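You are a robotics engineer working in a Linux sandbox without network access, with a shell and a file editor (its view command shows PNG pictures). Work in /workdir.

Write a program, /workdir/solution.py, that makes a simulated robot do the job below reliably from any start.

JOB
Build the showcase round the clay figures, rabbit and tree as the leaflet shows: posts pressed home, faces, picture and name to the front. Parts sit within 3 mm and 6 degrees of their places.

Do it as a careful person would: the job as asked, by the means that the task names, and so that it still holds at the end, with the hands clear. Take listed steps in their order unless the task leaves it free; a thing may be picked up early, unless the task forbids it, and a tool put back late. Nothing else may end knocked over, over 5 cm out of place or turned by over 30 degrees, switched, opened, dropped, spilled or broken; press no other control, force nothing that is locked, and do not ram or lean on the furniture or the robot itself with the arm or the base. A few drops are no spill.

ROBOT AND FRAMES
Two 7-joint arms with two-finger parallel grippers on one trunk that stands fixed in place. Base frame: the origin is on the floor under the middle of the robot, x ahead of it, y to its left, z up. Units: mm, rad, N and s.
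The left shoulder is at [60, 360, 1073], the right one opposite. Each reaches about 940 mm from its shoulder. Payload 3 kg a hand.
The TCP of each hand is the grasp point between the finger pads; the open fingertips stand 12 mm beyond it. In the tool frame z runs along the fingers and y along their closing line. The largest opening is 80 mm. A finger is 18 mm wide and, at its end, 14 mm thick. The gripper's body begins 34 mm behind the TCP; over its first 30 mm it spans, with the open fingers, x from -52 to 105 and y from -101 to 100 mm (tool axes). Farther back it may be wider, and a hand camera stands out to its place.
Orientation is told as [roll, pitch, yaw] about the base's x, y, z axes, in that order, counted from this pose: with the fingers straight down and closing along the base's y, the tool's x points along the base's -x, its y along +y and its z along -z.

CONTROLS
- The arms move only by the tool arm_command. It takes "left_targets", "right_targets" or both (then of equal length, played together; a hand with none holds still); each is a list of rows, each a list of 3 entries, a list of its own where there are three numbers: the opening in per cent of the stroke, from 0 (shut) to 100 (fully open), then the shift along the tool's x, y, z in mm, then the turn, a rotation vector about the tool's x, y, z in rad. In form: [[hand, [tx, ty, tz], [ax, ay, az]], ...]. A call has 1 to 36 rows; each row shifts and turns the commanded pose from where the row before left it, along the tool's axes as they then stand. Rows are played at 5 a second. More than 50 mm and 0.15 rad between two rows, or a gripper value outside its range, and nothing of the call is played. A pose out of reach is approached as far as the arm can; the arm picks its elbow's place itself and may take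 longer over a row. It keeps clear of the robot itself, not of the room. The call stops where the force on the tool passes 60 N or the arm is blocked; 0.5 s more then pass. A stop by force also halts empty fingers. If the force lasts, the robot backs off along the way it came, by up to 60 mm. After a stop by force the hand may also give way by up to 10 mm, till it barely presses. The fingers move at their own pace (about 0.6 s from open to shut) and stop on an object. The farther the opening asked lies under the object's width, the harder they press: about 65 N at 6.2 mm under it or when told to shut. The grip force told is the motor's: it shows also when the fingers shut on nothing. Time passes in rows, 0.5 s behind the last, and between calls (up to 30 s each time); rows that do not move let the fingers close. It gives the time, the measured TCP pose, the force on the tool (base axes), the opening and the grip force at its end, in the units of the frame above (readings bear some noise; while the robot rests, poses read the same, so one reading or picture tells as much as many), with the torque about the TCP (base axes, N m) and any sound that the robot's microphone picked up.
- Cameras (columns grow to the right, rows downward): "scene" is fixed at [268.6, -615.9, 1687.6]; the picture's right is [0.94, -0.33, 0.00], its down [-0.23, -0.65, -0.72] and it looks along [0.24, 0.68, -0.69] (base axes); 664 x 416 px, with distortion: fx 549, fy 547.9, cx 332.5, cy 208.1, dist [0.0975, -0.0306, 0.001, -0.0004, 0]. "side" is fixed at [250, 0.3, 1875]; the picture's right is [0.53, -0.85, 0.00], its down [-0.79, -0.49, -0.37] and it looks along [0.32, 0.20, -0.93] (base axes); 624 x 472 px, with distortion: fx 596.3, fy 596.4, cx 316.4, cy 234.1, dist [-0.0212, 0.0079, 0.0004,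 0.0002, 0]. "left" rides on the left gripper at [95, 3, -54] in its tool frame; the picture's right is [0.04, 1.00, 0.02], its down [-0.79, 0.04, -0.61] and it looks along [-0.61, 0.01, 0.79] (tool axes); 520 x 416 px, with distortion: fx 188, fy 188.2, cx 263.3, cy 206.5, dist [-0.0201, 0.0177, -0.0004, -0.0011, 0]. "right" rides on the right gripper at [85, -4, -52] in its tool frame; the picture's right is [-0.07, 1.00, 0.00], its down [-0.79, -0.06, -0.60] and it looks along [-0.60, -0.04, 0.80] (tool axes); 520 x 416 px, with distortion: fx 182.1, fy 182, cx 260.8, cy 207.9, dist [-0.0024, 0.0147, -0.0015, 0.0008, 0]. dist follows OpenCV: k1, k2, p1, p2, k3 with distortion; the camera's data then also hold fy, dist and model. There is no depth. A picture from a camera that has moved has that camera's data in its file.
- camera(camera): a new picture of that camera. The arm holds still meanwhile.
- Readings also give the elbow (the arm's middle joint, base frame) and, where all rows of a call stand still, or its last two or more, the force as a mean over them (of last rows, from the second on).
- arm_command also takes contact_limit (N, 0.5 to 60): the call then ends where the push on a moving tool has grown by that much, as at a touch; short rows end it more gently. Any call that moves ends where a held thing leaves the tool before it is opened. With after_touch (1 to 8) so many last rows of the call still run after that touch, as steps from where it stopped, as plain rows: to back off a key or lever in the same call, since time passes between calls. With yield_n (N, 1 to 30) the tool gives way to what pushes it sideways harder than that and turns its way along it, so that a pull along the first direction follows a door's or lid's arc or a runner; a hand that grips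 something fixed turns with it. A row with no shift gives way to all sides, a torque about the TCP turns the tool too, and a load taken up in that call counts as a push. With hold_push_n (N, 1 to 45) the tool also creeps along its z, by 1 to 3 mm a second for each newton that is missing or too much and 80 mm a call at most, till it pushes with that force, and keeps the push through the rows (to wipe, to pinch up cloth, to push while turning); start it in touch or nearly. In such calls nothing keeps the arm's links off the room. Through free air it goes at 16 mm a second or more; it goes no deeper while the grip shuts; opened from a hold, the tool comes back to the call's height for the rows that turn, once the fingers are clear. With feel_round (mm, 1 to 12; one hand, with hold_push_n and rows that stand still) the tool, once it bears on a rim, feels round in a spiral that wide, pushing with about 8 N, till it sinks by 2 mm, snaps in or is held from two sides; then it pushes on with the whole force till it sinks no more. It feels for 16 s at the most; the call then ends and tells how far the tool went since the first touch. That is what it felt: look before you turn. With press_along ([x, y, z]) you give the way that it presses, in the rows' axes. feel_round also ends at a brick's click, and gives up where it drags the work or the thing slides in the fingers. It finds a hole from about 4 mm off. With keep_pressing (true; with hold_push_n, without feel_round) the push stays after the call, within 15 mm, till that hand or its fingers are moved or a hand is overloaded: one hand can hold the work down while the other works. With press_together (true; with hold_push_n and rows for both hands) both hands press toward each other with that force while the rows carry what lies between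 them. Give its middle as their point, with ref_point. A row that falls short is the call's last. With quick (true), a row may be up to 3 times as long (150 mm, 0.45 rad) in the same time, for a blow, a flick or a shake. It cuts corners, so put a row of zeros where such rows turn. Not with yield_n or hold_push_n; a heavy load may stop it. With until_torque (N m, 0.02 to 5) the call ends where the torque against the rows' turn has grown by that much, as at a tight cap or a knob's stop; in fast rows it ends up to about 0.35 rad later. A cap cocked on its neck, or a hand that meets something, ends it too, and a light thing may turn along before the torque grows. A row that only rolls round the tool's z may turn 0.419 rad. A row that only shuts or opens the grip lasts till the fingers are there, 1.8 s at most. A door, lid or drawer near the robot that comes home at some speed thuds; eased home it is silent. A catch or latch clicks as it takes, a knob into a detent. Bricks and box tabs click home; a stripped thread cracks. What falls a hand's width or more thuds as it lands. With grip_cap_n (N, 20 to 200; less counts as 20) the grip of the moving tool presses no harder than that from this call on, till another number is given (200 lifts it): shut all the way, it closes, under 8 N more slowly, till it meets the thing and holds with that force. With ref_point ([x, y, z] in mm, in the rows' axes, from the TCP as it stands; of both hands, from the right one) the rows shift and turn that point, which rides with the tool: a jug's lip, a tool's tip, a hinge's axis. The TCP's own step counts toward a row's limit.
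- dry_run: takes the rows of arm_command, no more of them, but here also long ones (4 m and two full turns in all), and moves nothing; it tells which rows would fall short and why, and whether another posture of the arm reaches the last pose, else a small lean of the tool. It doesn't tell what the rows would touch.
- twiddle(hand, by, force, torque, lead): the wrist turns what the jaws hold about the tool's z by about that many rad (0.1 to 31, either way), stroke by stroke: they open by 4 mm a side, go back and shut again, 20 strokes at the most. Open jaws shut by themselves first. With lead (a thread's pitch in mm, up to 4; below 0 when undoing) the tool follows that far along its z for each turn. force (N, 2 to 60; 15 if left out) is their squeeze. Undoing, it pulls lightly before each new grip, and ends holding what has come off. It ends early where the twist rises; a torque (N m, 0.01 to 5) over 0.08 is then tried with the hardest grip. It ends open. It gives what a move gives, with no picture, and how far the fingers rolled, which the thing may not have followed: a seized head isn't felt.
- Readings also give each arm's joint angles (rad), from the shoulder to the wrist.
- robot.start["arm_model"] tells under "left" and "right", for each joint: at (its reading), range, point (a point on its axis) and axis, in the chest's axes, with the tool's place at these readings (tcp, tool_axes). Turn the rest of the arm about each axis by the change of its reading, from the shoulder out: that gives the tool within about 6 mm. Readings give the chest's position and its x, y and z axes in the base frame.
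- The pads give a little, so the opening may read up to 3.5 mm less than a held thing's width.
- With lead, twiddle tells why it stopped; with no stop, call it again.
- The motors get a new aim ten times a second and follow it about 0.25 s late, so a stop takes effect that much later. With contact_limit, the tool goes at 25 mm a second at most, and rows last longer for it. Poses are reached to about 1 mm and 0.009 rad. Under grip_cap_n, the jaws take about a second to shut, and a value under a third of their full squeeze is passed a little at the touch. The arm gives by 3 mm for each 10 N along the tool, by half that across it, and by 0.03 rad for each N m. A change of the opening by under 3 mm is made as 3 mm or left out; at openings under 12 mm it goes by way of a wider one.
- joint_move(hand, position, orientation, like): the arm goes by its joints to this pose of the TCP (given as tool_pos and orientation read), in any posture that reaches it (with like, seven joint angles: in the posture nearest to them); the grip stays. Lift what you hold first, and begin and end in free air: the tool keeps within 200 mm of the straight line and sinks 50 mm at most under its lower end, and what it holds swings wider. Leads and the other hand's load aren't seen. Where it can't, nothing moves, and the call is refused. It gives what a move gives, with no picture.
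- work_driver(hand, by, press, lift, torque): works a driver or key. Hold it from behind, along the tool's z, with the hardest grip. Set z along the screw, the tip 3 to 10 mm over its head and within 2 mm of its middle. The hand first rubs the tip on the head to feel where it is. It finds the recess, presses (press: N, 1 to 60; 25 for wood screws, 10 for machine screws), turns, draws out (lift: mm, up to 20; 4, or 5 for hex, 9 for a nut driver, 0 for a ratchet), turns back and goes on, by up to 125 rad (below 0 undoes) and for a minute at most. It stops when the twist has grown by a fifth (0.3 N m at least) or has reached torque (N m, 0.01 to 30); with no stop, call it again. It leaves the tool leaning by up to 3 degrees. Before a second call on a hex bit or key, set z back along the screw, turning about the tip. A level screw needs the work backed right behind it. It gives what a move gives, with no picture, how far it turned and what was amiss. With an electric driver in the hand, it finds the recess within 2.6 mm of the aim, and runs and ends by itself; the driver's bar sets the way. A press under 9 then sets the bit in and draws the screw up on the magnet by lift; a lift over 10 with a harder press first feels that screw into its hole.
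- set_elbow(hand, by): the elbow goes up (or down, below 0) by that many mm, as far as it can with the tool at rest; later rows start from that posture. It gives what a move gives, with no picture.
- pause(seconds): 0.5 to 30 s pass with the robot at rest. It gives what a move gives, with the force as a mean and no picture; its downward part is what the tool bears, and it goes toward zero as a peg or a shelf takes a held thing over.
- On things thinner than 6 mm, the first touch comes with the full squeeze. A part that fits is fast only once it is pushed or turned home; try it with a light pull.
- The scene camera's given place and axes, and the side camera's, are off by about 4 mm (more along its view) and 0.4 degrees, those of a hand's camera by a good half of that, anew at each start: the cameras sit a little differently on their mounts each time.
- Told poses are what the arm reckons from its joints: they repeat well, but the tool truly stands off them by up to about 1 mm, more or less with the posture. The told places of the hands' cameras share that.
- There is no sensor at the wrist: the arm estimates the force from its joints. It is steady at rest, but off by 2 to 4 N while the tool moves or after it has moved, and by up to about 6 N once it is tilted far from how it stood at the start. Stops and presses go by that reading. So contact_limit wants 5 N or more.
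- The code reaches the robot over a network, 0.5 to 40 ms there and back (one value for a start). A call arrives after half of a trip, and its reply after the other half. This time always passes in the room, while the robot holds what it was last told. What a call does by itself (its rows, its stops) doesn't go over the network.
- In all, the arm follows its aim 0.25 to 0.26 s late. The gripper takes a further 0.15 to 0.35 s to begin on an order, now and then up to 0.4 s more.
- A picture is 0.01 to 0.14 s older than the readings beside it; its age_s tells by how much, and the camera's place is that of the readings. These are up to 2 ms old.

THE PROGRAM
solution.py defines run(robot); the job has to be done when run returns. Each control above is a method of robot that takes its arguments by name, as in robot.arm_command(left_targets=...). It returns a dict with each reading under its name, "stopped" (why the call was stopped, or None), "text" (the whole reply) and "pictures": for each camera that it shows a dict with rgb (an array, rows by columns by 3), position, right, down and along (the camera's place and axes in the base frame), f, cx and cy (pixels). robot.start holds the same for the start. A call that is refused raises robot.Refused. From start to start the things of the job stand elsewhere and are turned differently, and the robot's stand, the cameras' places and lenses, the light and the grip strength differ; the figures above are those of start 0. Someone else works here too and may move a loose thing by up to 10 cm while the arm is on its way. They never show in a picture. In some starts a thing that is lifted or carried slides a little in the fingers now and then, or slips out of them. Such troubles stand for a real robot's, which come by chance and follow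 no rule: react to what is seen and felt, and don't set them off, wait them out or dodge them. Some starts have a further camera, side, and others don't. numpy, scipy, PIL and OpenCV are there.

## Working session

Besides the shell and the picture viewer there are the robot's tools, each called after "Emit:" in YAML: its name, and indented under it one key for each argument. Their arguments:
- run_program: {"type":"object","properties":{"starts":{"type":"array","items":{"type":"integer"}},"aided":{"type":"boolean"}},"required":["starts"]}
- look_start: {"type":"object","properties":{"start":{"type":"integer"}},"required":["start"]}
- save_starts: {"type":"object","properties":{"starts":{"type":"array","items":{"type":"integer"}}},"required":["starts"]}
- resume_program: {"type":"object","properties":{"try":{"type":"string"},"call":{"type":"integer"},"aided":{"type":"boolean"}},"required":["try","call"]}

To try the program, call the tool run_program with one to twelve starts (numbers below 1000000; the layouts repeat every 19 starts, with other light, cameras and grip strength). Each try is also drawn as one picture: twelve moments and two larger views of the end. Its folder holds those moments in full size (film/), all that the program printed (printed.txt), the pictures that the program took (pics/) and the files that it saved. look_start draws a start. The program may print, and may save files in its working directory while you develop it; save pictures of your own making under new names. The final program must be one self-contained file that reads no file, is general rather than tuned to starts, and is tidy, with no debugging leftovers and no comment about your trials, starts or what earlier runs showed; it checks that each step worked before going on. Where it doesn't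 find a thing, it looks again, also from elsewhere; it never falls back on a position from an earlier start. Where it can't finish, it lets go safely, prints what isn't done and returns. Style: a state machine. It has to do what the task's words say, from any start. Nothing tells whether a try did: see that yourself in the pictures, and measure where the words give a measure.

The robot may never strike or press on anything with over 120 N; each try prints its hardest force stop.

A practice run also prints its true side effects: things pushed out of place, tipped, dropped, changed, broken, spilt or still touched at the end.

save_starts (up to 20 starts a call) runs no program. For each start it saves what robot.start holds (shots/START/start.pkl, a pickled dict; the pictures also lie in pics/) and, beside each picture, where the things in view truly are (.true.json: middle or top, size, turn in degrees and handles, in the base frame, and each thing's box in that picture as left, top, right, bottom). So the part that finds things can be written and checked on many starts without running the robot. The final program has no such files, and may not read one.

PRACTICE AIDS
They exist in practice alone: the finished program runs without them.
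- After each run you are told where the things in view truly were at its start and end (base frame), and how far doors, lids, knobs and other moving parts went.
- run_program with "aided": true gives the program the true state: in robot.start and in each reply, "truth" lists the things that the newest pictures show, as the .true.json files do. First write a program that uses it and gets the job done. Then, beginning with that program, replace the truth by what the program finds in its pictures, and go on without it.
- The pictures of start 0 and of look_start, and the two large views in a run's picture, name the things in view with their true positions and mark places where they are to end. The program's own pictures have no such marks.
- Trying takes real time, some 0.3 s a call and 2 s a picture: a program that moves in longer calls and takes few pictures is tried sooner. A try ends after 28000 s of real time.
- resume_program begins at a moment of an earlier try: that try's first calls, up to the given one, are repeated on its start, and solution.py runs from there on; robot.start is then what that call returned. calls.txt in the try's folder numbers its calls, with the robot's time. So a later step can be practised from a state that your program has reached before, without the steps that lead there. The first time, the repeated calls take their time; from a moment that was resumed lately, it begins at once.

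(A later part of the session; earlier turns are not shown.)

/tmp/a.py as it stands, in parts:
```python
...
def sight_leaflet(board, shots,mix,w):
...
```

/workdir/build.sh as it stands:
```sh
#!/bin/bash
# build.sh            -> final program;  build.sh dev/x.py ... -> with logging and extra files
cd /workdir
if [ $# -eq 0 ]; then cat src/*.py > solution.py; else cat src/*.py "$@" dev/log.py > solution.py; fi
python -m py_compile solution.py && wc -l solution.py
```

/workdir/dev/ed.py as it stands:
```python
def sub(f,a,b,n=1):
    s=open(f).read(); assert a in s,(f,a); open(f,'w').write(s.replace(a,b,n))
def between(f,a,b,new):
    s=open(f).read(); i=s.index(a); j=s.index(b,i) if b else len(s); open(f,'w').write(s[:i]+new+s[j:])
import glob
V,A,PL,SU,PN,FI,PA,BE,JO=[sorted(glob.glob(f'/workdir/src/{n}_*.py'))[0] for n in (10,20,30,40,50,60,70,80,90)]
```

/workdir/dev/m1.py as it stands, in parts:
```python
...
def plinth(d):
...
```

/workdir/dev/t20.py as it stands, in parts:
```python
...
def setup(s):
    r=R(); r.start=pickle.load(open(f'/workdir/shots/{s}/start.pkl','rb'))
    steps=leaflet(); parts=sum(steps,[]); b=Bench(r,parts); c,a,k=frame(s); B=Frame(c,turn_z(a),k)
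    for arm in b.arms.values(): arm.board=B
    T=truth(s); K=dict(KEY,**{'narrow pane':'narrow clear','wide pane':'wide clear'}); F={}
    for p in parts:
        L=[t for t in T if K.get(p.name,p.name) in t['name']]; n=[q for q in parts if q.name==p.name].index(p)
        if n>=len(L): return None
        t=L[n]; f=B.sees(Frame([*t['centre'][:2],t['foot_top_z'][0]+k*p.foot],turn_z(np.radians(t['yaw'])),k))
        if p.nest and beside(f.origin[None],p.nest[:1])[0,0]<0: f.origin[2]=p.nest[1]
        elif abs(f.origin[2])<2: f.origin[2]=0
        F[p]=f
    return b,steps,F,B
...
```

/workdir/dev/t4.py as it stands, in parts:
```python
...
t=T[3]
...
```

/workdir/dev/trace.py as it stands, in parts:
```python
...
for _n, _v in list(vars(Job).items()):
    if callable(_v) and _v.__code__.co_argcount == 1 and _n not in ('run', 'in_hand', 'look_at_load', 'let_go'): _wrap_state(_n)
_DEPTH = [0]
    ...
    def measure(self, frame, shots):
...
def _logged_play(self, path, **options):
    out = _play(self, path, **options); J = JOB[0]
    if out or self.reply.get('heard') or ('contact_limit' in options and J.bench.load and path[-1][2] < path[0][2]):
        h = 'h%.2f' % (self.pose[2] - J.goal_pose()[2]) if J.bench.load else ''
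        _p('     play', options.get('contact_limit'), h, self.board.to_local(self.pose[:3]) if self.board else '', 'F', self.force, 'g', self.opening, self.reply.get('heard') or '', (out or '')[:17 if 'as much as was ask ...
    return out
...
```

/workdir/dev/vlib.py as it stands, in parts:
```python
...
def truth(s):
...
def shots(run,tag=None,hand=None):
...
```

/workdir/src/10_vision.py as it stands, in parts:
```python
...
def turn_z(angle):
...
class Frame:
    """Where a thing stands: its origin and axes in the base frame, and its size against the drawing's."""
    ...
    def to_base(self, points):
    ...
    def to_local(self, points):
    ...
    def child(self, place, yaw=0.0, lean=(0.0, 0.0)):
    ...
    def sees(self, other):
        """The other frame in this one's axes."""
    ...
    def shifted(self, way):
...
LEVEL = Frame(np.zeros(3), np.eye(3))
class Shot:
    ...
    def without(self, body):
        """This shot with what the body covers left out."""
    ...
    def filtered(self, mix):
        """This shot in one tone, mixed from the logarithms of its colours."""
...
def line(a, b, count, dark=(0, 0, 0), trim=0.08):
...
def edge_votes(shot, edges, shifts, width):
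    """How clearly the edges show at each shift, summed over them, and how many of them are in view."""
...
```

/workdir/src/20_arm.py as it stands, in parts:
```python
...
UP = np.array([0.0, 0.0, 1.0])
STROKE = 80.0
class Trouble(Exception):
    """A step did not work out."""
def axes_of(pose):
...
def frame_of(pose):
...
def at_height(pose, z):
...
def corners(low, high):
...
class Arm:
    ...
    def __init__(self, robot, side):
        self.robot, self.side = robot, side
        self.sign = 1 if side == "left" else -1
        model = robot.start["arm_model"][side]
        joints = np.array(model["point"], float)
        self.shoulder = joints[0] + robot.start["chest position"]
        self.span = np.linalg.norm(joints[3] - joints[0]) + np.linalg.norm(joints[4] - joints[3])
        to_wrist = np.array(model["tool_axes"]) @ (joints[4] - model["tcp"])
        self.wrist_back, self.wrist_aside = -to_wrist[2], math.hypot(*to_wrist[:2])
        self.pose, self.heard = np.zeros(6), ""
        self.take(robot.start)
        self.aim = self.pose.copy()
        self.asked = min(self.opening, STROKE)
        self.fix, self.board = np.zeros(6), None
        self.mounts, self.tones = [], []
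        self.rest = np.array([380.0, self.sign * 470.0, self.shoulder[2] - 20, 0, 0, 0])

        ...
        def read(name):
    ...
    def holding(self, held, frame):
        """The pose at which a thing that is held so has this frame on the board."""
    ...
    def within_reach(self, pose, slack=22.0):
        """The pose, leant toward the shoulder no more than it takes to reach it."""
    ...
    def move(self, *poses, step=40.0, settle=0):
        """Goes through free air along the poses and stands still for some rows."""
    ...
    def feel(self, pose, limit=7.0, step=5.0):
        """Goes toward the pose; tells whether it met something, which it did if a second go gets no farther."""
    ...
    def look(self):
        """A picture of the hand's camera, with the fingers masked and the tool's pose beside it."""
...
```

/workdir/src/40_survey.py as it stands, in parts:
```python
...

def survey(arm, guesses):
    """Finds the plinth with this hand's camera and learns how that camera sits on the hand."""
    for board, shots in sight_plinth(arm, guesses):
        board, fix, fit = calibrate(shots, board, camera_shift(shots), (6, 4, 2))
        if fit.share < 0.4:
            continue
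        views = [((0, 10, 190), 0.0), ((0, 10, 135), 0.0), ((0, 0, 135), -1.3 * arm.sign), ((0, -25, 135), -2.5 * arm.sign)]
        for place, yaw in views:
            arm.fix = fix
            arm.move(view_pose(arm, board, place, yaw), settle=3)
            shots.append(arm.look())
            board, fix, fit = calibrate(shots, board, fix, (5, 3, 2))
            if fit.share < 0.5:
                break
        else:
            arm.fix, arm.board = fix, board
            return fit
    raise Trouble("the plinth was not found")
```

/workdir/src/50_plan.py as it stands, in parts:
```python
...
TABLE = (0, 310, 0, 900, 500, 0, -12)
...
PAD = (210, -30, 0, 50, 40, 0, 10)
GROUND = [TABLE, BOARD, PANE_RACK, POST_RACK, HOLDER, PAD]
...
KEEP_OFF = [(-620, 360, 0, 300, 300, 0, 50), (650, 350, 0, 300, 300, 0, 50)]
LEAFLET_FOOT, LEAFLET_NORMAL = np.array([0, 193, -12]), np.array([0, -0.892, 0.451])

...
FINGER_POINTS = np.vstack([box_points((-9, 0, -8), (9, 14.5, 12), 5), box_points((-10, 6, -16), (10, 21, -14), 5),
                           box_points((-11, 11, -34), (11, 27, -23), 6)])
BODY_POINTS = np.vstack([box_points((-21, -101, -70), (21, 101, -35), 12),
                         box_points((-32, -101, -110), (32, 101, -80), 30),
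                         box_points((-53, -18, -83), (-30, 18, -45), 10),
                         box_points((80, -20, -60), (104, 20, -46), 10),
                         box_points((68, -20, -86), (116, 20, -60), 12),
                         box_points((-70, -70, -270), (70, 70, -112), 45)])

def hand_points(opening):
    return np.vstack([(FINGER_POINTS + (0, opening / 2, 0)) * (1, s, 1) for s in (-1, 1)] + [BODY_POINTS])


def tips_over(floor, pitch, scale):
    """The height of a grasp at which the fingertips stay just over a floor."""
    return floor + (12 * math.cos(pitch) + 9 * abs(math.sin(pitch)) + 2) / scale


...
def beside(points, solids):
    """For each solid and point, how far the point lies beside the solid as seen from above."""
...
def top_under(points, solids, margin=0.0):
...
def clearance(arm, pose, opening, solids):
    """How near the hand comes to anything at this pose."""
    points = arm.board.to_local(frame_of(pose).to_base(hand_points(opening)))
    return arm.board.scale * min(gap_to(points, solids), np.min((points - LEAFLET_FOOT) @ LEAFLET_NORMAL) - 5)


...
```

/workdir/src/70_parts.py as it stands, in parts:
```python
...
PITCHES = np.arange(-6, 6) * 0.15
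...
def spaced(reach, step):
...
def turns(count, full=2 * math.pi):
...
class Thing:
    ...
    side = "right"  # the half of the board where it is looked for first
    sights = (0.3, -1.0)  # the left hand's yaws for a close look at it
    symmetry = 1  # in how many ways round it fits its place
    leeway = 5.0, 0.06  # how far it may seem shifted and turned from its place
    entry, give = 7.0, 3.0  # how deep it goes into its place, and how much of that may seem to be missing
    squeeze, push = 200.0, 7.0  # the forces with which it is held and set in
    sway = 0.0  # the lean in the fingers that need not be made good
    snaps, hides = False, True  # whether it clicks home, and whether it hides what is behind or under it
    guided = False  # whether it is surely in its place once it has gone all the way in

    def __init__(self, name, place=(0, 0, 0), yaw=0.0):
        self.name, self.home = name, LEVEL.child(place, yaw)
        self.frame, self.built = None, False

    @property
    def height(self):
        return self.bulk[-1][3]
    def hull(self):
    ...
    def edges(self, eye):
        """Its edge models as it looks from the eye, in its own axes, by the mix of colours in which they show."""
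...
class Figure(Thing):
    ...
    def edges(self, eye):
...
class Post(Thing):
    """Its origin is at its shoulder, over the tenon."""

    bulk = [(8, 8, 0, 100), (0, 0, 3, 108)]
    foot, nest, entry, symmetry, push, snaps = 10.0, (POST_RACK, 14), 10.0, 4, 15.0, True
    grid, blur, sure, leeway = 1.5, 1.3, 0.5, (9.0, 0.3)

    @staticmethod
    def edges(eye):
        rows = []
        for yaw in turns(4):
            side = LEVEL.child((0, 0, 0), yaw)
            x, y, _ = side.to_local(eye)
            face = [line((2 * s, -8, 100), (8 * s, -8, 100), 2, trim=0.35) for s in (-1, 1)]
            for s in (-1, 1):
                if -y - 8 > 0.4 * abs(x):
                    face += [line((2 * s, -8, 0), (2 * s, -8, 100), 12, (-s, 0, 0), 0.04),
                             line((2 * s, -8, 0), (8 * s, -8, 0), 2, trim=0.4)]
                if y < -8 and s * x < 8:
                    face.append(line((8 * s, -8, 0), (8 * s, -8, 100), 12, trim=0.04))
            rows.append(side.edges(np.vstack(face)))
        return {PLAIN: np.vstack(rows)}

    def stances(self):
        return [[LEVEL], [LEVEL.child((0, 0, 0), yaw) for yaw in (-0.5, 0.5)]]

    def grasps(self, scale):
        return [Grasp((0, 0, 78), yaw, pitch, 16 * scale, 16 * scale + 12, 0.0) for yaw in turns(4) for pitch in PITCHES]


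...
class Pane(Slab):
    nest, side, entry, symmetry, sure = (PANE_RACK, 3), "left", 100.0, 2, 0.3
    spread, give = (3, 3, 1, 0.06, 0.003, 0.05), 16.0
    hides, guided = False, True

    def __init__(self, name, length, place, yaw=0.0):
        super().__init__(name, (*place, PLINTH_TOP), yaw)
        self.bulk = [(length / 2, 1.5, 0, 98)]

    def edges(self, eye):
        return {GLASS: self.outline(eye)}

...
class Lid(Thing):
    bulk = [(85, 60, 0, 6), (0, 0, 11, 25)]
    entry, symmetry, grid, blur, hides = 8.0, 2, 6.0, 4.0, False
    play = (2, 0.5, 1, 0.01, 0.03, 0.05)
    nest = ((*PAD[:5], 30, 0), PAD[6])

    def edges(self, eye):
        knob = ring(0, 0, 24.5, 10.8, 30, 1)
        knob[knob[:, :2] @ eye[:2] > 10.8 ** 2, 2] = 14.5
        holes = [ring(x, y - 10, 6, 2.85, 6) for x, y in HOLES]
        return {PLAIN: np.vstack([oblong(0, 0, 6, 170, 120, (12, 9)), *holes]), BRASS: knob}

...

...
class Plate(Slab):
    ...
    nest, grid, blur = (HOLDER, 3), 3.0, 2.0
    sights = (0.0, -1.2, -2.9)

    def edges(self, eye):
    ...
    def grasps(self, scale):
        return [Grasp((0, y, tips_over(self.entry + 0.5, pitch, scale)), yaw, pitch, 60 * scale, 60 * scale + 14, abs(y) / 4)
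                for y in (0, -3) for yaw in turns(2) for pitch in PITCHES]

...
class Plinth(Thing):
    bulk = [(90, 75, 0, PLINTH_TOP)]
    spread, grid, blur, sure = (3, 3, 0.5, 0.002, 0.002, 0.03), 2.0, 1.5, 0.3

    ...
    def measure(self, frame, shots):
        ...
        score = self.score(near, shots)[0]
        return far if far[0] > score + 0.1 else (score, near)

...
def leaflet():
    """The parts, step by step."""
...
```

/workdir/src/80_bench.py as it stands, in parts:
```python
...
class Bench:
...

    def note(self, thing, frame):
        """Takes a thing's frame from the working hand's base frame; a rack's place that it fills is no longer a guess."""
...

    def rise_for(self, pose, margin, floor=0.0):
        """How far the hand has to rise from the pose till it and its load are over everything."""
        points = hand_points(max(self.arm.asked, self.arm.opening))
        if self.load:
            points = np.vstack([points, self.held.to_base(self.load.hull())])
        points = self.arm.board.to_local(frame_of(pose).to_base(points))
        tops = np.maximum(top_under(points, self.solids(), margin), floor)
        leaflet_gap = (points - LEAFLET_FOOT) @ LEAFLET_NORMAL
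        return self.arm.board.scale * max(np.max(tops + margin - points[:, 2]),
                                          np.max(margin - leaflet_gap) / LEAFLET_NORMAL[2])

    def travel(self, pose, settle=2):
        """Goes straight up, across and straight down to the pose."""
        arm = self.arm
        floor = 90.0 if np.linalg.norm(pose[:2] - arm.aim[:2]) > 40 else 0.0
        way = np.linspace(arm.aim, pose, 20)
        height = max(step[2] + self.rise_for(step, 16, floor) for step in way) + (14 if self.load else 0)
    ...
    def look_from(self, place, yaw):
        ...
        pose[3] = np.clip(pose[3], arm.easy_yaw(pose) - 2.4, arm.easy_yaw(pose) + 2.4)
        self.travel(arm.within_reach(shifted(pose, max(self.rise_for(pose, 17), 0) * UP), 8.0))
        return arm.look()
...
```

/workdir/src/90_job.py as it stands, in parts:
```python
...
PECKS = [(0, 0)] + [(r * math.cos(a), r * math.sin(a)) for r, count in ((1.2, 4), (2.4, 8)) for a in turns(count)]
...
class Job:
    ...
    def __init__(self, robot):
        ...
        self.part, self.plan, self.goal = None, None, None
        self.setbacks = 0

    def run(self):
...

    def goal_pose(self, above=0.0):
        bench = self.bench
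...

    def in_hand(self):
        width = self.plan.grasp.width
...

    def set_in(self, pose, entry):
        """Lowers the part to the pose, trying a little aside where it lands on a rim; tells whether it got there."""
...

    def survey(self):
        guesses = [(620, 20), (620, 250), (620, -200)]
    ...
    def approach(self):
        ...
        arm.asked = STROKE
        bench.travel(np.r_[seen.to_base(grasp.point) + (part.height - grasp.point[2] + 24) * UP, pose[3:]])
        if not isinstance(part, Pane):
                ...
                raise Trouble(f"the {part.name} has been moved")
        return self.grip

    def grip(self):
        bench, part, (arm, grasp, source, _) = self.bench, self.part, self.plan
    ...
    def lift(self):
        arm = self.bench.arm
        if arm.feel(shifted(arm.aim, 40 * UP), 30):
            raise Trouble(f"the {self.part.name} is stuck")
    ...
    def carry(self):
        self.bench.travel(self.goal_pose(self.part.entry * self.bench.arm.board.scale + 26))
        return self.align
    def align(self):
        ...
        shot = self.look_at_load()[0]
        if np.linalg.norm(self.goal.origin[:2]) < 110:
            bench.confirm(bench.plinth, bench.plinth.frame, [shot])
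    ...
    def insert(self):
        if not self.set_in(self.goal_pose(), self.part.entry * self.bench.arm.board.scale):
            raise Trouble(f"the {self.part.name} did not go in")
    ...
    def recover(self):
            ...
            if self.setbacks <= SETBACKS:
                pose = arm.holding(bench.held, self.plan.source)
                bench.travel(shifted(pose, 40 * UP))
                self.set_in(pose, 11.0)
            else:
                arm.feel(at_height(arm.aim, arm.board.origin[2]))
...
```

View /workdir/start0/pics/000_scene.png

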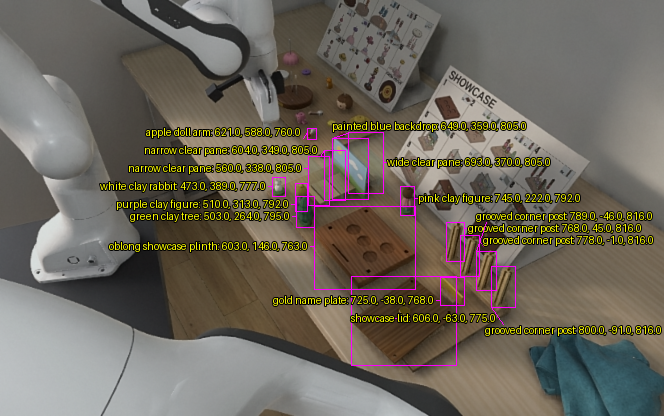

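```bash
cd /workdir && cat > /tmp/e.py <<'EOF'
exec(open('/workdir/dev/ed.py').read())
# 6 leaflet
sub(SU,'''def survey(arm, guesses):
    """Finds the plinth with this hand's camera and learns how that camera sits on the hand."""''','''def sight_leaflet(board, shots):
    """The frame, on the board, of the edge on which the leaflet stands behind the racks."""
    foot, views = line((-160, 0, 0), (160, 0, 0), 40, UP, 0), []
    for shot in shots:
        for box in (((-290, -95, 0), (300, 168, 0)), ((-270, 130, 0), (-120, 145, 105)), ((120, 125, 0), (290, 150, 120))):
            shot = shot.without(board.to_base(corners(*box)))
        views.append(shot.filtered(PAPER))
    feet = [LEVEL.child((0, 205, TABLE[6]), yaw) for yaw in spaced(0.2, 0.01)]
    shifts = np.outer(spaced(45, 1.5), (0, 1, 0))
    votes = np.array([sum(edge_votes(view, board.carry(frame).edges(foot), board.to_base(shifts) - board.origin, 2)[0]
                          for view in views) for frame in feet])
    which, where = np.unravel_index(np.argmax(votes), votes.shape)
    return feet[which].shifted(shifts[where]) if votes.max() > 25 else LEVEL.child((0, 180, TABLE[6]))


def survey(arm, guesses):
    """Finds the plinth and the leaflet with this hand's camera and learns how that camera sits on the hand."""''')
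sub(SU,'''            arm.fix, arm.board = fix, board
            return fit
''','''            arm.fix, arm.board, arm.leaflet = fix, board, sight_leaflet(board, shots[:4])
            return
''')
sub(A,'self.fix, self.board = np.zeros(6), None','self.fix, self.board, self.leaflet = np.zeros(6), None, None')
sub(PN,'LEAFLET_FOOT, LEAFLET_NORMAL = np.array([0, 193, -12]), np.array([0, -0.892, 0.451])','LEAFLET_NORMAL = np.array([0, -0.892, 0.451])')
sub(PN,'np.min((points - LEAFLET_FOOT) @ LEAFLET_NORMAL) - 5)','np.min(arm.leaflet.to_local(points) @ LEAFLET_NORMAL) - 6)')
# 1 rise
between(BE,'    def rise_for(','    def travel(','''    def rise_for(self, pose, margin, floor=0.0):
        """How far the hand has to rise from the pose till it, with its load or with any opening, is over everything."""
        arm = self.arm
        if self.load:
            points = np.vstack([hand_points(arm.opening), self.held.to_base(self.load.hull())])
        else:
            points = hand_points(0, STROKE / 2, STROKE)
        points = arm.board.to_local(frame_of(pose).to_base(points))
        tops = np.maximum(top_under(points, self.solids(), margin), floor)
        leaflet_gap = arm.leaflet.to_local(points) @ LEAFLET_NORMAL
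        return arm.board.scale * max(np.max(tops + margin - points[:, 2]), np.max(margin - leaflet_gap) / LEAFLET_NORMAL[2])

    def lifted_clear(self, pose, margin):
        return self.arm.within_reach(shifted(pose, max(self.rise_for(pose, margin), 0) * UP), 8.0)

''')
sub(BE,'self.travel(arm.within_reach(shifted(pose, max(self.rise_for(pose, 17), 0) * UP), 8.0))','self.travel(self.lifted_clear(pose, 17))')
between(PN,'def hand_points(','def tips_over','''def hand_points(*openings):
    fingers = [(FINGER_POINTS + (0, opening / 2, 0)) * (1, s, 1) for opening in openings for s in (-1, 1)]
    return np.vstack(fingers + [BODY_POINTS])


''')
sub(BE,'''    def note(self''','''    def on_plinth(self, place):
        return beside(place[None], self.plinth.solids(self.plinth.frame))[0, 0] < 0

    def depth_at(self, part, frame):
        """How deep the part stands in a seat, a groove or a rack at this frame."""
        sunk = top_under(frame.origin[None], GROUND)[0] - frame.origin[2] + part.foot
        return self.arm.board.scale * (part.entry if self.on_plinth(frame.origin) else sunk)

    def note(self''')
# parts
sub(PA,'''    guided = False  #''','''    loose = True  # whether it stands where someone may shift it
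    standoff = 0.0  # how far the hand draws back from its place to pass the lid's rim
    guided = False  #''')
sub(PA,'grid, blur, sure, leeway = 1.5, 1.3, 0.5, (9.0, 0.3)','grid, blur, sure, leeway, loose = 1.5, 1.3, 0.5, (9.0, 0.3), False')
sub(PA,'hides, guided = False, True','hides, guided, loose = False, True, False')
sub(PA,'''    nest = ((*PAD[:5], 30, 0), PAD[6])
''','''    nest = ((*PAD[:5], 30, 0), PAD[6])

    def solids(self, frame):
        """Once it is on the case, there is room under its rim."""
        (x, y, yaw, width, depth, *rest), knob = super().solids(frame)
        return [(x, y, yaw, width, depth - 8 * self.built, *rest), knob]
''')
sub(PA,'    sights = (0.0, -1.2, -2.9)\n','    sights, standoff = (0.0, -1.2, -2.9), 18.0\n')
sub(PA,'for y in (0, -3) for yaw in turns(2) for pitch in PITCHES]','for y in (0, -3) for yaw in turns(2) for pitch in spaced(0.9, 0.075)]')
sub(PA,'0.002, 0.002, 0.03), 2.0, 1.5, 0.3','0.002, 0.002, 0.03), 2.0, 1.5, 0.38')
sub(PA,'far[0] > score + 0.1 else','far[0] > max(score + 0.1, 0.5) else')
# job
between(JO,'    def goal_pose(','    def in_hand(','''    def goal_frame(self):
        return self.bench.plinth.frame.carry(self.goal)

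    def way_out(self, pose, rise):
        """The poses by which the hand rises from the pose."""
        bench = self.bench
        if not (self.part.standoff and bench.on_plinth(bench.arm.board.to_local(pose[:3]))):
            return [shifted(pose, rise * UP)]
        back, free = -self.part.standoff * axes_of(pose)[:, 2] * (1, 1, 0), (self.part.entry + 4) * UP
        return [shifted(pose, free), shifted(pose, free + back), shifted(pose, rise * UP + back)]

''')
between(JO,'    def set_in(','    def survey(','''    def hover(self, frame):
        """Takes the part to a little over the frame."""
        bench = self.bench
        bench.travel(self.way_out(bench.arm.holding(bench.held, frame), bench.depth_at(self.part, frame) + 26)[-1])

    def set_in(self, frame):
        """Lowers the part to the frame, trying a little aside where it lands on a rim; tells whether it got there."""
        part, arm = self.part, self.bench.arm
        pose, depth = arm.holding(self.bench.held, frame), self.bench.depth_at(part, frame)
        way = self.way_out(pose, depth + 4)[::-1]
        arm.heard = ""
        arm.move(at_height(way[0], arm.aim[2]), step=10, settle=1)
        arm.feel_along(way)
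        if depth < 3:
            arm.feel(shifted(pose, -UP), step=2.0)
            return True
        for aside in PECKS:
            aim = shifted(pose, arm.board.axes @ (*aside, 0))
            if any(aside):
                arm.move(shifted(arm.aim, 4 * UP), at_height(aim, arm.aim[2] + 4), step=10, settle=1)
            arm.feel(shifted(aim, -0.6 * part.push * UP), part.push, 2.0)
            if not self.in_hand():
                raise Trouble(f"the {part.name} slipped out of the fingers")
            if arm.pose[2] - pose[2] < min(part.give, 0.6 * depth) or "snap" in arm.heard:
                return True
        return False

    def let_go(self):
        """Opens the fingers a little and rises till they may open wide."""
        bench, arm = self.bench, self.bench.arm
        arm.move(at_height(arm.aim, arm.pose[2]))
        arm.grip(max(arm.opening, self.plan.grasp.opening if self.plan else 0))
        bench.load = None
        way = self.way_out(arm.aim, 40)
        arm.move(*way[:-1], bench.lifted_clear(way[-1], 10), step=12)

''')
sub(JO,'        self.setbacks = 0\n','        self.setbacks, self.doubted = 0, np.full(3, np.inf)\n')
between(JO,'        bench.travel(np.r_[seen.to_base(grasp.point)','        return self.grip\n','''        over = self.way_out(np.r_[seen.to_base(grasp.point), pose[3:]], part.height - grasp.point[2] + 24)[-1]
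        bench.travel(bench.lifted_clear(over, 8))
        if part.loose and np.linalg.norm(part.frame.origin - self.doubted) > 4:
            shot = arm.look()
            score, frame = part.measure(seen, [shot])
            if score < 0.6 * part.sure or np.any(np.abs((frame.origin - seen.origin) @ shot.tool.axes) > (8, 3, 8)):
                self.doubted = part.frame.origin
                raise Trouble(f"the {part.name} seems to have been moved")
''')
sub(JO,'if arm.feel(shifted(arm.aim, 40 * UP), 30):','if arm.feel_along(self.way_out(arm.aim, 40), 30):')
sub(JO,'self.bench.travel(self.goal_pose(self.part.entry * self.bench.arm.board.scale + 26))','self.hover(self.goal_frame())')
sub(JO,'if np.linalg.norm(self.goal.origin[:2]) < 110:','if bench.on_plinth(self.goal_frame().origin):')
sub(JO,'if not self.set_in(self.goal_pose(), self.part.entry * self.bench.arm.board.scale):','if not self.set_in(self.goal_frame()):')
sub(JO,'''                pose = arm.holding(bench.held, self.plan.source)
                bench.travel(shifted(pose, 40 * UP))
                self.set_in(pose, 11.0)
''','''                arm.move(*self.way_out(arm.aim, 20), step=10)
                self.hover(self.plan.source)
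                self.set_in(self.plan.source)
''')
sub(A,'''    def grip(self''','''    def feel_along(self, poses, limit=7.0):
        return any(self.feel(pose, limit) for pose in poses)

    def grip(self''')
sub('/workdir/dev/trace.py','J.goal_pose()[2]','self.holding(J.bench.held, J.goal_frame())[2]')
sub('/workdir/dev/trace.py',"'look_at_load', 'let_go')","'look_at_load', 'let_go', 'goal_frame')")
sub('/workdir/dev/t20.py','''    for arm in b.arms.values(): arm.board=B
    T=truth(s);''','''    T=truth(s); t=[t for t in T if t['name']=='showcase leaflet']
    lf=B.sees(Frame([*t[0]['centre'][:2],c[2]-12*k],turn_z(np.radians(t[0]['yaw']))).child((0,-96.5+3,0))) if t else LEVEL.child((0,200,-12))
    lf.scale=1.0
    for arm in b.arms.values(): arm.board=B; arm.leaflet=lf
    T=truth(s);''')
EOF
python /tmp/e.py && ./build.sh dev/trace.py && export OMP_NUM_THREADS=1 && (timeout 550 python dev/t20.py 0 1 2 3 4 5 6 7 8 9 > /tmp/o1 & timeout 550 python dev/t20.py 10 11 12 13 14 15 16 17 18 > /tmp/o2; wait; cat /tmp/o1 /tmp/o2)
```

```text
1759 solution.py
0(0) k1.01 | rabbit l x0 z21 y45 p0.00 l0.00 r9.0 s202 | post l x0 z78 y90 p0.60 l0.00 r12.1 s36
1(1) k1.02 | rabbit l x0 z22 y315 p-0.15 l0.00 r8.7 s98 | purple l x0 z61 y225 p0.45 l0.00 r2.9 s197
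2(2) k1.03 | rabbit r x0 z24 y90 p-0.60 l0.00 r1.9 s103
3(3) k1.00 | rabbit l x0 z24 y240 p-0.45 l0.00 r9.0 s157 | post l x0 z78 y90 p0.60 l0.00 r10.4 s38 | post l x0 z78 y90 p0.75 l0.00 r14.3 s29
4(4) k0.93 | rabbit l x0 z38 y240 p0.15 l0.00 r4.0 s119 | pink f l x0 z61 y195 p0.00 l0.00 r7.9 s16 | post NONE | post NONE | post NONE | post r x0 z78 y270 p0.60 l0.00 r11.6 s23 | post NONE | post NONE | post r x0 z78 y90 p0.60 l0.00 r13.0 s23 | post NONE | post r x0 z78 y270 p0.75 l0.00 r7.1 s11 | post l x0 z78 y0 p-0.45 l0.00 r14.8 s30 | name p r x0 z25 y0 p0.67 l0.00 r4.1 s124
5(5) k1.02 | rabbit r x0 z22 y135 p0.15 l0.00 r6.9 s50
6(6) k1.02 | rabbit NONE | rabbit NONE | rabbit NONE!!! | backdr l x0 z90 y-90 p0.45 l0.00 r7.7 s29
7(7) k1.01 | rabbit r x0 z21 y180 p0.00 l0.00 r9.1 s33 | backdr l x-12 z90 y-90 p0.00 l0.07 r7.4 s25
8(8) k0.96 | rabbit l x0 z38 y165 p-0.30 l0.00 r4.9 s93 | purple l x0 z61 y315 p0.30 l0.00 r4.4 s289 | name p r x0 z25 y0 p0.67 l0.00 r4.6 s131
9(9) k0.92 | rabbit l x0 z25 y150 p-0.45 l0.00 r2.5 s204 | purple l x0 z61 y285 p-0.45 l0.00 r5.0 s194 | name p r x0 z25 y0 p0.67 l0.00 r4.9 s183
10(10) k1.00 | rabbit l x0 z23 y195 p0.30 l0.00 r5.3 s145
11(11) k0.96 | rabbit r x0 z39 y180 p-0.90 l0.00 r2.8 s47 | pink f r x0 z61 y240 p0.60 l0.00 r7.9 s23 via | purple l x0 z61 y180 p0.15 l0.00 r15.6 s34 via | purple r x0 z61 y315 p-0.15 l0.00 r2.0 s50 | backdr r x50 z90 y90 p0.45 l0.21 r2.6 s18 | wide p NONE!!! | name p r x0 z25 y0 p0.67 l0.00 r4.6 s201
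12(12) k0.95 | rabbit l x0 z24 y345 p0.30 l0.00 r8.8 s30 | backdr r x12 z90 y90 p0.75 l0.00 r3.4 s24 | narrow l x12 z90 y-90 p0.30 l0.07 r11.1 s39 | wide p r x25 z90 y90 p0.60 l0.28 r9.1 s21 | name p r x0 z25 y0 p0.67 l0.00 r4.5 s251
13(13) k0.93 | rabbit l x0 z25 y240 p-0.60 l0.00 r8.7 s116 | name p r x0 z25 y0 p0.67 l0.00 r4.1 s302
14(14) k1.02 | rabbit NONE | rabbit l x0 z24 y15 p0.60 l0.00 r6.6 s217
15(15) k1.02 | rabbit l x0 z23 y30 p0.30 l0.00 r9.1 s115 | purple r x0 z61 y90 p-0.45 l0.00 r6.8 s85
16(16) k1.02 | rabbit l x0 z24 y45 p0.60 l0.00 r7.6 s145 | post l x0 z78 y90 p0.60 l0.00 r21.3 s31
17(17) k1.00 | rabbit l x0 z38 y15 p-0.30 l0.00 r2.0 s185
18(18) k0.96 | rabbit l x0 z25 y195 p-0.60 l0.00 r8.8 s148 | post l x0 z78 y180 p0.45 l0.00 r14.1 s35 | name p r x0 z25 y0 p0.67 l0.00 r4.7 s167
```

Emit:
run_program:
  starts: [306,307,312,308,311,322]
  aided: true

```text
start 306: the program ran to its end; ended at 27 s after 14 calls; force stops 0; side effects: none; picture: runs/016_start306/film.png
truly, at the start (base frame, mm): pink clay figure middle [626.0, 174.0, 803.0], turned -98.0 degrees; purple clay figure middle [736.0, -48.0, 803.0], turned -7.0 degrees; green clay tree middle [570.0, 86.0, 805.0], turned -29.0 degrees; white clay rabbit middle [578.0, 140.0, 788.0], turned -27.0 degrees; painted blue backdrop middle [741.0, 109.0, 816.0], turned -102.0 degrees; wide clear pane middle [786.0, 100.0, 816.0], turned -102.0 degrees; narrow clear pane middle [696.0, 119.0, 816.0], turned -102.0 degrees; narrow clear pane middle [651.0, 128.0, 816.0], turned -102.0 degrees; showcase lid middle [511.0, -272.0, 785.0], turned 98.0 degrees; gold name plate middle [638.0, -289.0, 779.0], turned 78.0 degrees; grooved corner post middle [713.0,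 -232.0, 827.0], turned 79.0 degrees; grooved corner post middle [704.0, -278.0, 827.0], turned 85.0 degrees; grooved corner post middle [694.0, -324.0, 827.0], turned -94.0 degrees; grooved corner post middle [684.0, -371.0, 827.0], turned 78.0 degrees; oblong showcase plinth middle [606.0, -67.0, 774.0], turned -102.0 degrees; showcase work board middle [636.0, -79.0, 764.0], turned -102.0 degrees
truly, at the end (base frame, mm): pink clay figure middle [626.0, 174.0, 803.0], turned -98.0 degrees; purple clay figure middle [736.0, -48.0, 803.0], turned -7.0 degrees; green clay tree middle [570.0, 86.0, 805.0], turned -29.0 degrees; white clay rabbit middle [578.0, 140.0, 788.0], turned -27.0 degrees; painted blue backdrop middle [741.0, 109.0, 816.0], turned -102.0 degrees; wide clear pane middle [786.0, 100.0, 816.0], turned -102.0 degrees; narrow clear pane middle [696.0, 119.0, 816.0], turned -102.0 degrees; narrow clear pane middle [651.0, 128.0, 816.0], turned -102.0 degrees; showcase lid middle [511.0, -272.0, 785.0], turned 98.0 degrees; gold name plate middle [638.0, -289.0, 779.0], turned 78.0 degrees; grooved corner post middle [713.0, -232.0, 827.0], turned 79.0 degrees; grooved corner post middle [704.0, -278.0, 827.0], turned 85.0 degrees; grooved corner post middle [694.0, -324.0, 827.0], turned -94.0 degrees; grooved corner post middle [684.0, -371.0, 827.0], turned 78.0 degrees; oblong showcase plinth middle [606.0, -67.0, 774.0], turned -102.0 degrees; showcase work board middle [636.0, -79.0, 764.0], turned -102.0 degrees
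Traceback (most recent call last):
  File "solution.py", line 1754, in run
    _run(Logged(robot))
    ~~~~^^^^^^^^^^^^^^^
  File "solution.py", line 1647, in run
    Job(robot).run()
    ~~~~~~~~~~~~~~^^
  File "solution.py", line 1439, in run
    state = state()
  File "solution.py", line 1677, in state
    out = old(self); A = self.bench.arm
  File "solution.py", line 1514, in survey
    survey(arm, guesses)
    ~~~~~~^^^^^^^^^^^^^^
  File "solution.py", line 634, in survey
    arm.fix, arm.board, arm.leaflet = fix, board, sight_leaflet(board, shots[:4])
                                                  ~~~~~~~~~~~~~^^^^^^^^^^^^^^^^^^
  File "solution.py", line 610, in sight_leaflet
    views.append(shot.filtered(PAPER))
                               ^^^^^
NameError: name 'PAPER' is not defined
cpu 4 calls 14 shots 6

start 307: the program ran to its end; ended at 25 s after 14 calls; force stops 0; side effects: none; picture: runs/016_start307/film.png
truly, at the start (base frame, mm): pink clay figure middle [518.0, 336.0, 789.0], turned 72.0 degrees; purple clay figure middle [724.0, 248.0, 789.0], turned 88.0 degrees; green clay tree middle [545.0, 270.0, 792.0], turned 140.0 degrees; white clay rabbit middle [502.0, 392.0, 775.0], turned 125.0 degrees; painted blue backdrop middle [724.0, 365.0, 802.0], turned -78.0 degrees; wide clear pane middle [685.0, 357.0, 802.0], turned -78.0 degrees; narrow clear pane middle [641.0, 348.0, 802.0], turned -78.0 degrees; narrow clear pane middle [597.0, 338.0, 802.0], turned -78.0 degrees; showcase lid middle [629.0, -76.0, 772.0], turned -55.0 degrees; gold name plate middle [749.0, -38.0, 766.0], turned 102.0 degrees; grooved corner post middle [794.0, 42.0, 813.0], turned -166.0 degrees; grooved corner post middle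 [803.0, -3.0, 813.0], turned 102.0 degrees; grooved corner post middle [812.0, -48.0, 813.0], turned 107.0 degrees; grooved corner post middle [822.0, -93.0, 813.0], turned 102.0 degrees; oblong showcase plinth middle [634.0, 147.0, 761.0], turned -78.0 degrees; showcase work board middle [664.0, 148.0, 752.0], turned -78.0 degrees
truly, at the end (base frame, mm): pink clay figure middle [518.0, 336.0, 789.0], turned 72.0 degrees; purple clay figure middle [724.0, 248.0, 789.0], turned 88.0 degrees; green clay tree middle [545.0, 270.0, 792.0], turned 140.0 degrees; white clay rabbit middle [502.0, 392.0, 775.0], turned 125.0 degrees; painted blue backdrop middle [724.0, 365.0, 802.0], turned -78.0 degrees; wide clear pane middle [685.0, 357.0, 802.0], turned -78.0 degrees; narrow clear pane middle [641.0, 348.0, 802.0], turned -78.0 degrees; narrow clear pane middle [597.0, 338.0, 802.0], turned -78.0 degrees; showcase lid middle [629.0, -76.0, 772.0], turned -55.0 degrees; gold name plate middle [749.0, -38.0, 766.0], turned 102.0 degrees; grooved corner post middle [794.0, 42.0, 813.0], turned -166.0 degrees; grooved corner post middle [803.0, -3.0, 813.0], turned 102.0 degrees; grooved corner post middle [812.0, -48.0, 813.0], turned 107.0 degrees; grooved corner post middle [822.0, -93.0, 813.0], turned 102.0 degrees; oblong showcase plinth middle [634.0, 147.0, 761.0], turned -78.0 degrees; showcase work board middle [664.0, 148.0, 752.0], turned -78.0 degrees
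Traceback (most recent call last):
  File "solution.py", line 1754, in run
    _run(Logged(robot))
    ~~~~^^^^^^^^^^^^^^^
  File "solution.py", line 1647, in run
    Job(robot).run()
    ~~~~~~~~~~~~~~^^
  File "solution.py", line 1439, in run
    state = state()
  File "solution.py", line 1677, in state
    out = old(self); A = self.bench.arm
  File "solution.py", line 1514, in survey
    survey(arm, guesses)
    ~~~~~~^^^^^^^^^^^^^^
  File "solution.py", line 634, in survey
    arm.fix, arm.board, arm.leaflet = fix, board, sight_leaflet(board, shots[:4])
                                                  ~~~~~~~~~~~~~^^^^^^^^^^^^^^^^^^
  File "solution.py", line 610, in sight_leaflet
    views.append(shot.filtered(PAPER))
                               ^^^^^
NameError: name 'PAPER' is not defined
cpu 4 calls 14 shots 6

start 312: the program ran to its end; ended at 24 s after 14 calls; force stops 0; side effects: none; picture: runs/016_start312/film.png
truly, at the start (base frame, mm): pink clay figure middle [491.0, 448.0, 792.0], turned -114.0 degrees; purple clay figure middle [519.0, 377.0, 792.0], turned -66.0 degrees; green clay tree middle [513.0, 324.0, 794.0], turned 41.0 degrees; white clay rabbit middle [710.0, 309.0, 778.0], turned 67.0 degrees; painted blue backdrop middle [705.0, 415.0, 804.0], turned -81.0 degrees; wide clear pane middle [663.0, 409.0, 804.0], turned -81.0 degrees; narrow clear pane middle [620.0, 402.0, 804.0], turned -81.0 degrees; narrow clear pane middle [577.0, 396.0, 804.0], turned -81.0 degrees; showcase lid middle [586.0, 3.0, 776.0], turned 115.0 degrees; gold name plate middle [704.0, 28.0, 769.0], turned 99.0 degrees; grooved corner post middle [750.0, 103.0, 814.0], turned 100.0 degrees; grooved corner post middle [757.0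, 59.0, 814.0], turned 11.0 degrees; grooved corner post middle [764.0, 16.0, 814.0], turned 99.0 degrees; grooved corner post middle [770.0, -28.0, 814.0], turned 99.0 degrees; apple doll arm middle [652.0, 641.0, 764.0], turned -81.0 degrees; oblong showcase plinth middle [603.0, 211.0, 765.0], turned -81.0 degrees
truly, at the end (base frame, mm): pink clay figure middle [491.0, 448.0, 792.0], turned -114.0 degrees; purple clay figure middle [519.0, 377.0, 792.0], turned -66.0 degrees; green clay tree middle [513.0, 324.0, 794.0], turned 41.0 degrees; white clay rabbit middle [710.0, 309.0, 778.0], turned 67.0 degrees; painted blue backdrop middle [705.0, 415.0, 804.0], turned -81.0 degrees; wide clear pane middle [663.0, 409.0, 804.0], turned -81.0 degrees; narrow clear pane middle [620.0, 402.0, 804.0], turned -81.0 degrees; narrow clear pane middle [577.0, 396.0, 804.0], turned -81.0 degrees; showcase lid middle [586.0, 3.0, 776.0], turned 115.0 degrees; gold name plate middle [704.0, 28.0, 769.0], turned 99.0 degrees; grooved corner post middle [750.0, 103.0, 814.0], turned 100.0 degrees; grooved corner post middle [757.0, 59.0, 814.0], turned 11.0 degrees; grooved corner post middle [764.0, 16.0, 814.0], turned 99.0 degrees; grooved corner post middle [770.0, -28.0, 814.0], turned 99.0 degrees; oblong showcase plinth middle [603.0, 211.0, 765.0], turned -81.0 degrees; showcase work board middle [632.0, 211.0, 756.0], turned -81.0 degrees
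Traceback (most recent call last):
  File "solution.py", line 1754, in run
    _run(Logged(robot))
    ~~~~^^^^^^^^^^^^^^^
  File "solution.py", line 1647, in run
    Job(robot).run()
    ~~~~~~~~~~~~~~^^
  File "solution.py", line 1439, in run
    state = state()
  File "solution.py", line 1677, in state
    out = old(self); A = self.bench.arm
  File "solution.py", line 1514, in survey
    survey(arm, guesses)
    ~~~~~~^^^^^^^^^^^^^^
  File "solution.py", line 634, in survey
    arm.fix, arm.board, arm.leaflet = fix, board, sight_leaflet(board, shots[:4])
                                                  ~~~~~~~~~~~~~^^^^^^^^^^^^^^^^^^
  File "solution.py", line 610, in sight_leaflet
    views.append(shot.filtered(PAPER))
                               ^^^^^
NameError: name 'PAPER' is not defined
cpu 4 calls 14 shots 6

start 308: the program ran to its end; ended at 26 s after 14 calls; force stops 0; side effects: none; picture: runs/016_start308/film.png
truly, at the start (base frame, mm): pink clay figure middle [831.0, 207.0, 792.0], turned 39.0 degrees; purple clay figure middle [651.0, 342.0, 792.0], turned -155.0 degrees; green clay tree middle [617.0, 249.0, 794.0], turned 174.0 degrees; white clay rabbit middle [622.0, 294.0, 778.0], turned 76.0 degrees; painted blue backdrop middle [775.0, 308.0, 803.0], turned -88.0 degrees; wide clear pane middle [817.0, 309.0, 803.0], turned -88.0 degrees; narrow clear pane middle [733.0, 306.0, 803.0], turned -88.0 degrees; narrow clear pane middle [691.0, 305.0, 803.0], turned -88.0 degrees; showcase lid middle [655.0, -87.0, 775.0], turned -66.0 degrees; gold name plate middle [769.0, -67.0, 769.0], turned 92.0 degrees; grooved corner post middle [824.0, 0.0, 813.0], turned 92.0 degrees; grooved corner post middle [825.0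, -43.0, 813.0], turned 92.0 degrees; grooved corner post middle [826.0, -86.0, 813.0], turned -91.0 degrees; grooved corner post middle [827.0, -129.0, 813.0], turned 92.0 degrees; oblong showcase plinth middle [694.0, 123.0, 765.0], turned -88.0 degrees; showcase work board middle [722.0, 119.0, 756.0], turned -88.0 degrees
truly, at the end (base frame, mm): pink clay figure middle [831.0, 207.0, 792.0], turned 39.0 degrees; purple clay figure middle [651.0, 342.0, 792.0], turned -155.0 degrees; green clay tree middle [617.0, 249.0, 794.0], turned 174.0 degrees; white clay rabbit middle [622.0, 294.0, 778.0], turned 76.0 degrees; painted blue backdrop middle [775.0, 308.0, 803.0], turned -88.0 degrees; wide clear pane middle [817.0, 309.0, 803.0], turned -88.0 degrees; narrow clear pane middle [733.0, 306.0, 803.0], turned -88.0 degrees; narrow clear pane middle [691.0, 305.0, 803.0], turned -88.0 degrees; showcase lid middle [655.0, -87.0, 775.0], turned -66.0 degrees; gold name plate middle [769.0, -67.0, 769.0], turned 92.0 degrees; grooved corner post middle [824.0, 0.0, 813.0], turned 92.0 degrees; grooved corner post middle [825.0, -43.0, 813.0], turned 92.0 degrees; grooved corner post middle [826.0, -86.0, 813.0], turned -91.0 degrees; grooved corner post middle [827.0, -129.0, 813.0], turned 92.0 degrees; oblong showcase plinth middle [694.0, 123.0, 765.0], turned -88.0 degrees; showcase work board middle [722.0, 119.0, 756.0], turned -88.0 degrees
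Traceback (most recent call last):
  File "solution.py", line 1754, in run
    _run(Logged(robot))
    ~~~~^^^^^^^^^^^^^^^
  File "solution.py", line 1647, in run
    Job(robot).run()
    ~~~~~~~~~~~~~~^^
  File "solution.py", line 1439, in run
    state = state()
  File "solution.py", line 1677, in state
    out = old(self); A = self.bench.arm
  File "solution.py", line 1514, in survey
    survey(arm, guesses)
    ~~~~~~^^^^^^^^^^^^^^
  File "solution.py", line 634, in survey
    arm.fix, arm.board, arm.leaflet = fix, board, sight_leaflet(board, shots[:4])
                                                  ~~~~~~~~~~~~~^^^^^^^^^^^^^^^^^^
  File "solution.py", line 610, in sight_leaflet
    views.append(shot.filtered(PAPER))
                               ^^^^^
NameError: name 'PAPER' is not defined
cpu 4 calls 14 shots 6

start 311: the program ran to its end; ended at 26 s after 14 calls; force stops 0; side effects: none; picture: runs/016_start311/film.png
truly, at the start (base frame, mm): pink clay figure middle [643.0, 204.0, 784.0], turned 118.0 degrees; purple clay figure middle [606.0, 128.0, 784.0], turned 30.0 degrees; green clay tree middle [607.0, 82.0, 787.0], turned -47.0 degrees; white clay rabbit middle [762.0, -50.0, 770.0], turned 129.0 degrees; painted blue backdrop middle [816.0, 110.0, 797.0], turned -102.0 degrees; wide clear pane middle [772.0, 119.0, 797.0], turned -102.0 degrees; narrow clear pane middle [727.0, 128.0, 797.0], turned -102.0 degrees; narrow clear pane middle [683.0, 138.0, 797.0], turned -102.0 degrees; showcase lid middle [558.0, -247.0, 767.0], turned -103.0 degrees; gold name plate middle [671.0, -273.0, 760.0], turned 78.0 degrees; grooved corner post middle [745.0, -216.0, 808.0], turned 78.0 degrees; grooved corner post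 middle [736.0, -261.0, 808.0], turned 78.0 degrees; grooved corner post middle [726.0, -307.0, 808.0], turned 81.0 degrees; grooved corner post middle [716.0, -352.0, 808.0], turned 81.0 degrees; oblong showcase plinth middle [640.0, -54.0, 755.0], turned -102.0 degrees; showcase work board middle [668.0, -66.0, 746.0], turned -102.0 degrees
truly, at the end (base frame, mm): pink clay figure middle [643.0, 204.0, 784.0], turned 118.0 degrees; purple clay figure middle [606.0, 128.0, 784.0], turned 30.0 degrees; green clay tree middle [607.0, 82.0, 787.0], turned -47.0 degrees; white clay rabbit middle [762.0, -50.0, 770.0], turned 129.0 degrees; painted blue backdrop middle [816.0, 110.0, 797.0], turned -102.0 degrees; wide clear pane middle [772.0, 119.0, 797.0], turned -102.0 degrees; narrow clear pane middle [727.0, 128.0, 797.0], turned -102.0 degrees; narrow clear pane middle [683.0, 138.0, 797.0], turned -102.0 degrees; showcase lid middle [558.0, -247.0, 767.0], turned -103.0 degrees; gold name plate middle [671.0, -273.0, 760.0], turned 78.0 degrees; grooved corner post middle [745.0, -216.0, 808.0], turned 78.0 degrees; grooved corner post middle [736.0, -261.0, 808.0], turned 78.0 degrees; grooved corner post middle [726.0, -307.0, 808.0], turned 81.0 degrees; grooved corner post middle [716.0, -352.0, 808.0], turned 81.0 degrees; oblong showcase plinth middle [640.0, -54.0, 755.0], turned -102.0 degrees; showcase work board middle [668.0, -66.0, 746.0], turned -102.0 degrees
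Traceback (most recent call last):
  File "solution.py", line 1754, in run
    _run(Logged(robot))
    ~~~~^^^^^^^^^^^^^^^
  File "solution.py", line 1647, in run
    Job(robot).run()
    ~~~~~~~~~~~~~~^^
  File "solution.py", line 1439, in run
    state = state()
  File "solution.py", line 1677, in state
    out = old(self); A = self.bench.arm
  File "solution.py", line 1514, in survey
    survey(arm, guesses)
    ~~~~~~^^^^^^^^^^^^^^
  File "solution.py", line 634, in survey
    arm.fix, arm.board, arm.leaflet = fix, board, sight_leaflet(board, shots[:4])
                                                  ~~~~~~~~~~~~~^^^^^^^^^^^^^^^^^^
  File "solution.py", line 610, in sight_leaflet
    views.append(shot.filtered(PAPER))
                               ^^^^^
NameError: name 'PAPER' is not defined
cpu 4 calls 14 shots 6

start 322: the program ran to its end; ended at 25 s after 14 calls; force stops 0; side effects: none; picture: runs/016_start322/film.png
truly, at the start (base frame, mm): pink clay figure middle [515.0, 372.0, 795.0], turned -152.0 degrees; purple clay figure middle [487.0, 342.0, 795.0], turned -70.0 degrees; green clay tree middle [514.0, 273.0, 797.0], turned -48.0 degrees; white clay rabbit middle [705.0, 279.0, 781.0], turned -29.0 degrees; painted blue backdrop middle [648.0, 375.0, 807.0], turned -75.0 degrees; wide clear pane middle [690.0, 386.0, 807.0], turned -75.0 degrees; narrow clear pane middle [606.0, 364.0, 807.0], turned -75.0 degrees; narrow clear pane middle [564.0, 353.0, 807.0], turned -75.0 degrees; showcase lid middle [607.0, -44.0, 779.0], turned -114.0 degrees; gold name plate middle [729.0, -2.0, 772.0], turned 105.0 degrees; grooved corner post middle [768.0, 78.0, 818.0], turned 16.0 degrees; grooved corner post middle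 [779.0, 35.0, 818.0], turned 105.0 degrees; grooved corner post middle [791.0, -8.0, 818.0], turned 13.0 degrees; grooved corner post middle [802.0, -50.0, 818.0], turned 105.0 degrees; apple doll arm middle [614.0, 606.0, 766.0], turned -75.0 degrees; oblong showcase plinth middle [610.0, 171.0, 768.0], turned -75.0 degrees
truly, at the end (base frame, mm): pink clay figure middle [515.0, 372.0, 795.0], turned -152.0 degrees; purple clay figure middle [487.0, 342.0, 795.0], turned -70.0 degrees; green clay tree middle [514.0, 273.0, 797.0], turned -48.0 degrees; white clay rabbit middle [705.0, 279.0, 781.0], turned -29.0 degrees; painted blue backdrop middle [648.0, 375.0, 807.0], turned -75.0 degrees; wide clear pane middle [690.0, 386.0, 807.0], turned -75.0 degrees; narrow clear pane middle [606.0, 364.0, 807.0], turned -75.0 degrees; narrow clear pane middle [564.0, 353.0, 807.0], turned -75.0 degrees; showcase lid middle [607.0, -44.0, 779.0], turned -114.0 degrees; gold name plate middle [729.0, -2.0, 772.0], turned 105.0 degrees; grooved corner post middle [768.0, 78.0, 818.0], turned 16.0 degrees; grooved corner post middle [779.0, 35.0, 818.0], turned 105.0 degrees; grooved corner post middle [791.0, -8.0, 818.0], turned 13.0 degrees; grooved corner post middle [802.0, -50.0, 818.0], turned 105.0 degrees; oblong showcase plinth middle [610.0, 171.0, 768.0], turned -75.0 degrees; showcase work board middle [639.0, 173.0, 759.0], turned -75.0 degrees
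Traceback (most recent call last):
  File "solution.py", line 1754, in run
    _run(Logged(robot))
    ~~~~^^^^^^^^^^^^^^^
  File "solution.py", line 1647, in run
    Job(robot).run()
    ~~~~~~~~~~~~~~^^
  File "solution.py", line 1439, in run
    state = state()
  File "solution.py", line 1677, in state
    out = old(self); A = self.bench.arm
  File "solution.py", line 1514, in survey
    survey(arm, guesses)
    ~~~~~~^^^^^^^^^^^^^^
  File "solution.py", line 634, in survey
    arm.fix, arm.board, arm.leaflet = fix, board, sight_leaflet(board, shots[:4])
                                                  ~~~~~~~~~~~~~^^^^^^^^^^^^^^^^^^
  File "solution.py", line 610, in sight_leaflet
    views.append(shot.filtered(PAPER))
                               ^^^^^
NameError: name 'PAPER' is not defined
cpu 4 calls 14 shots 6
```

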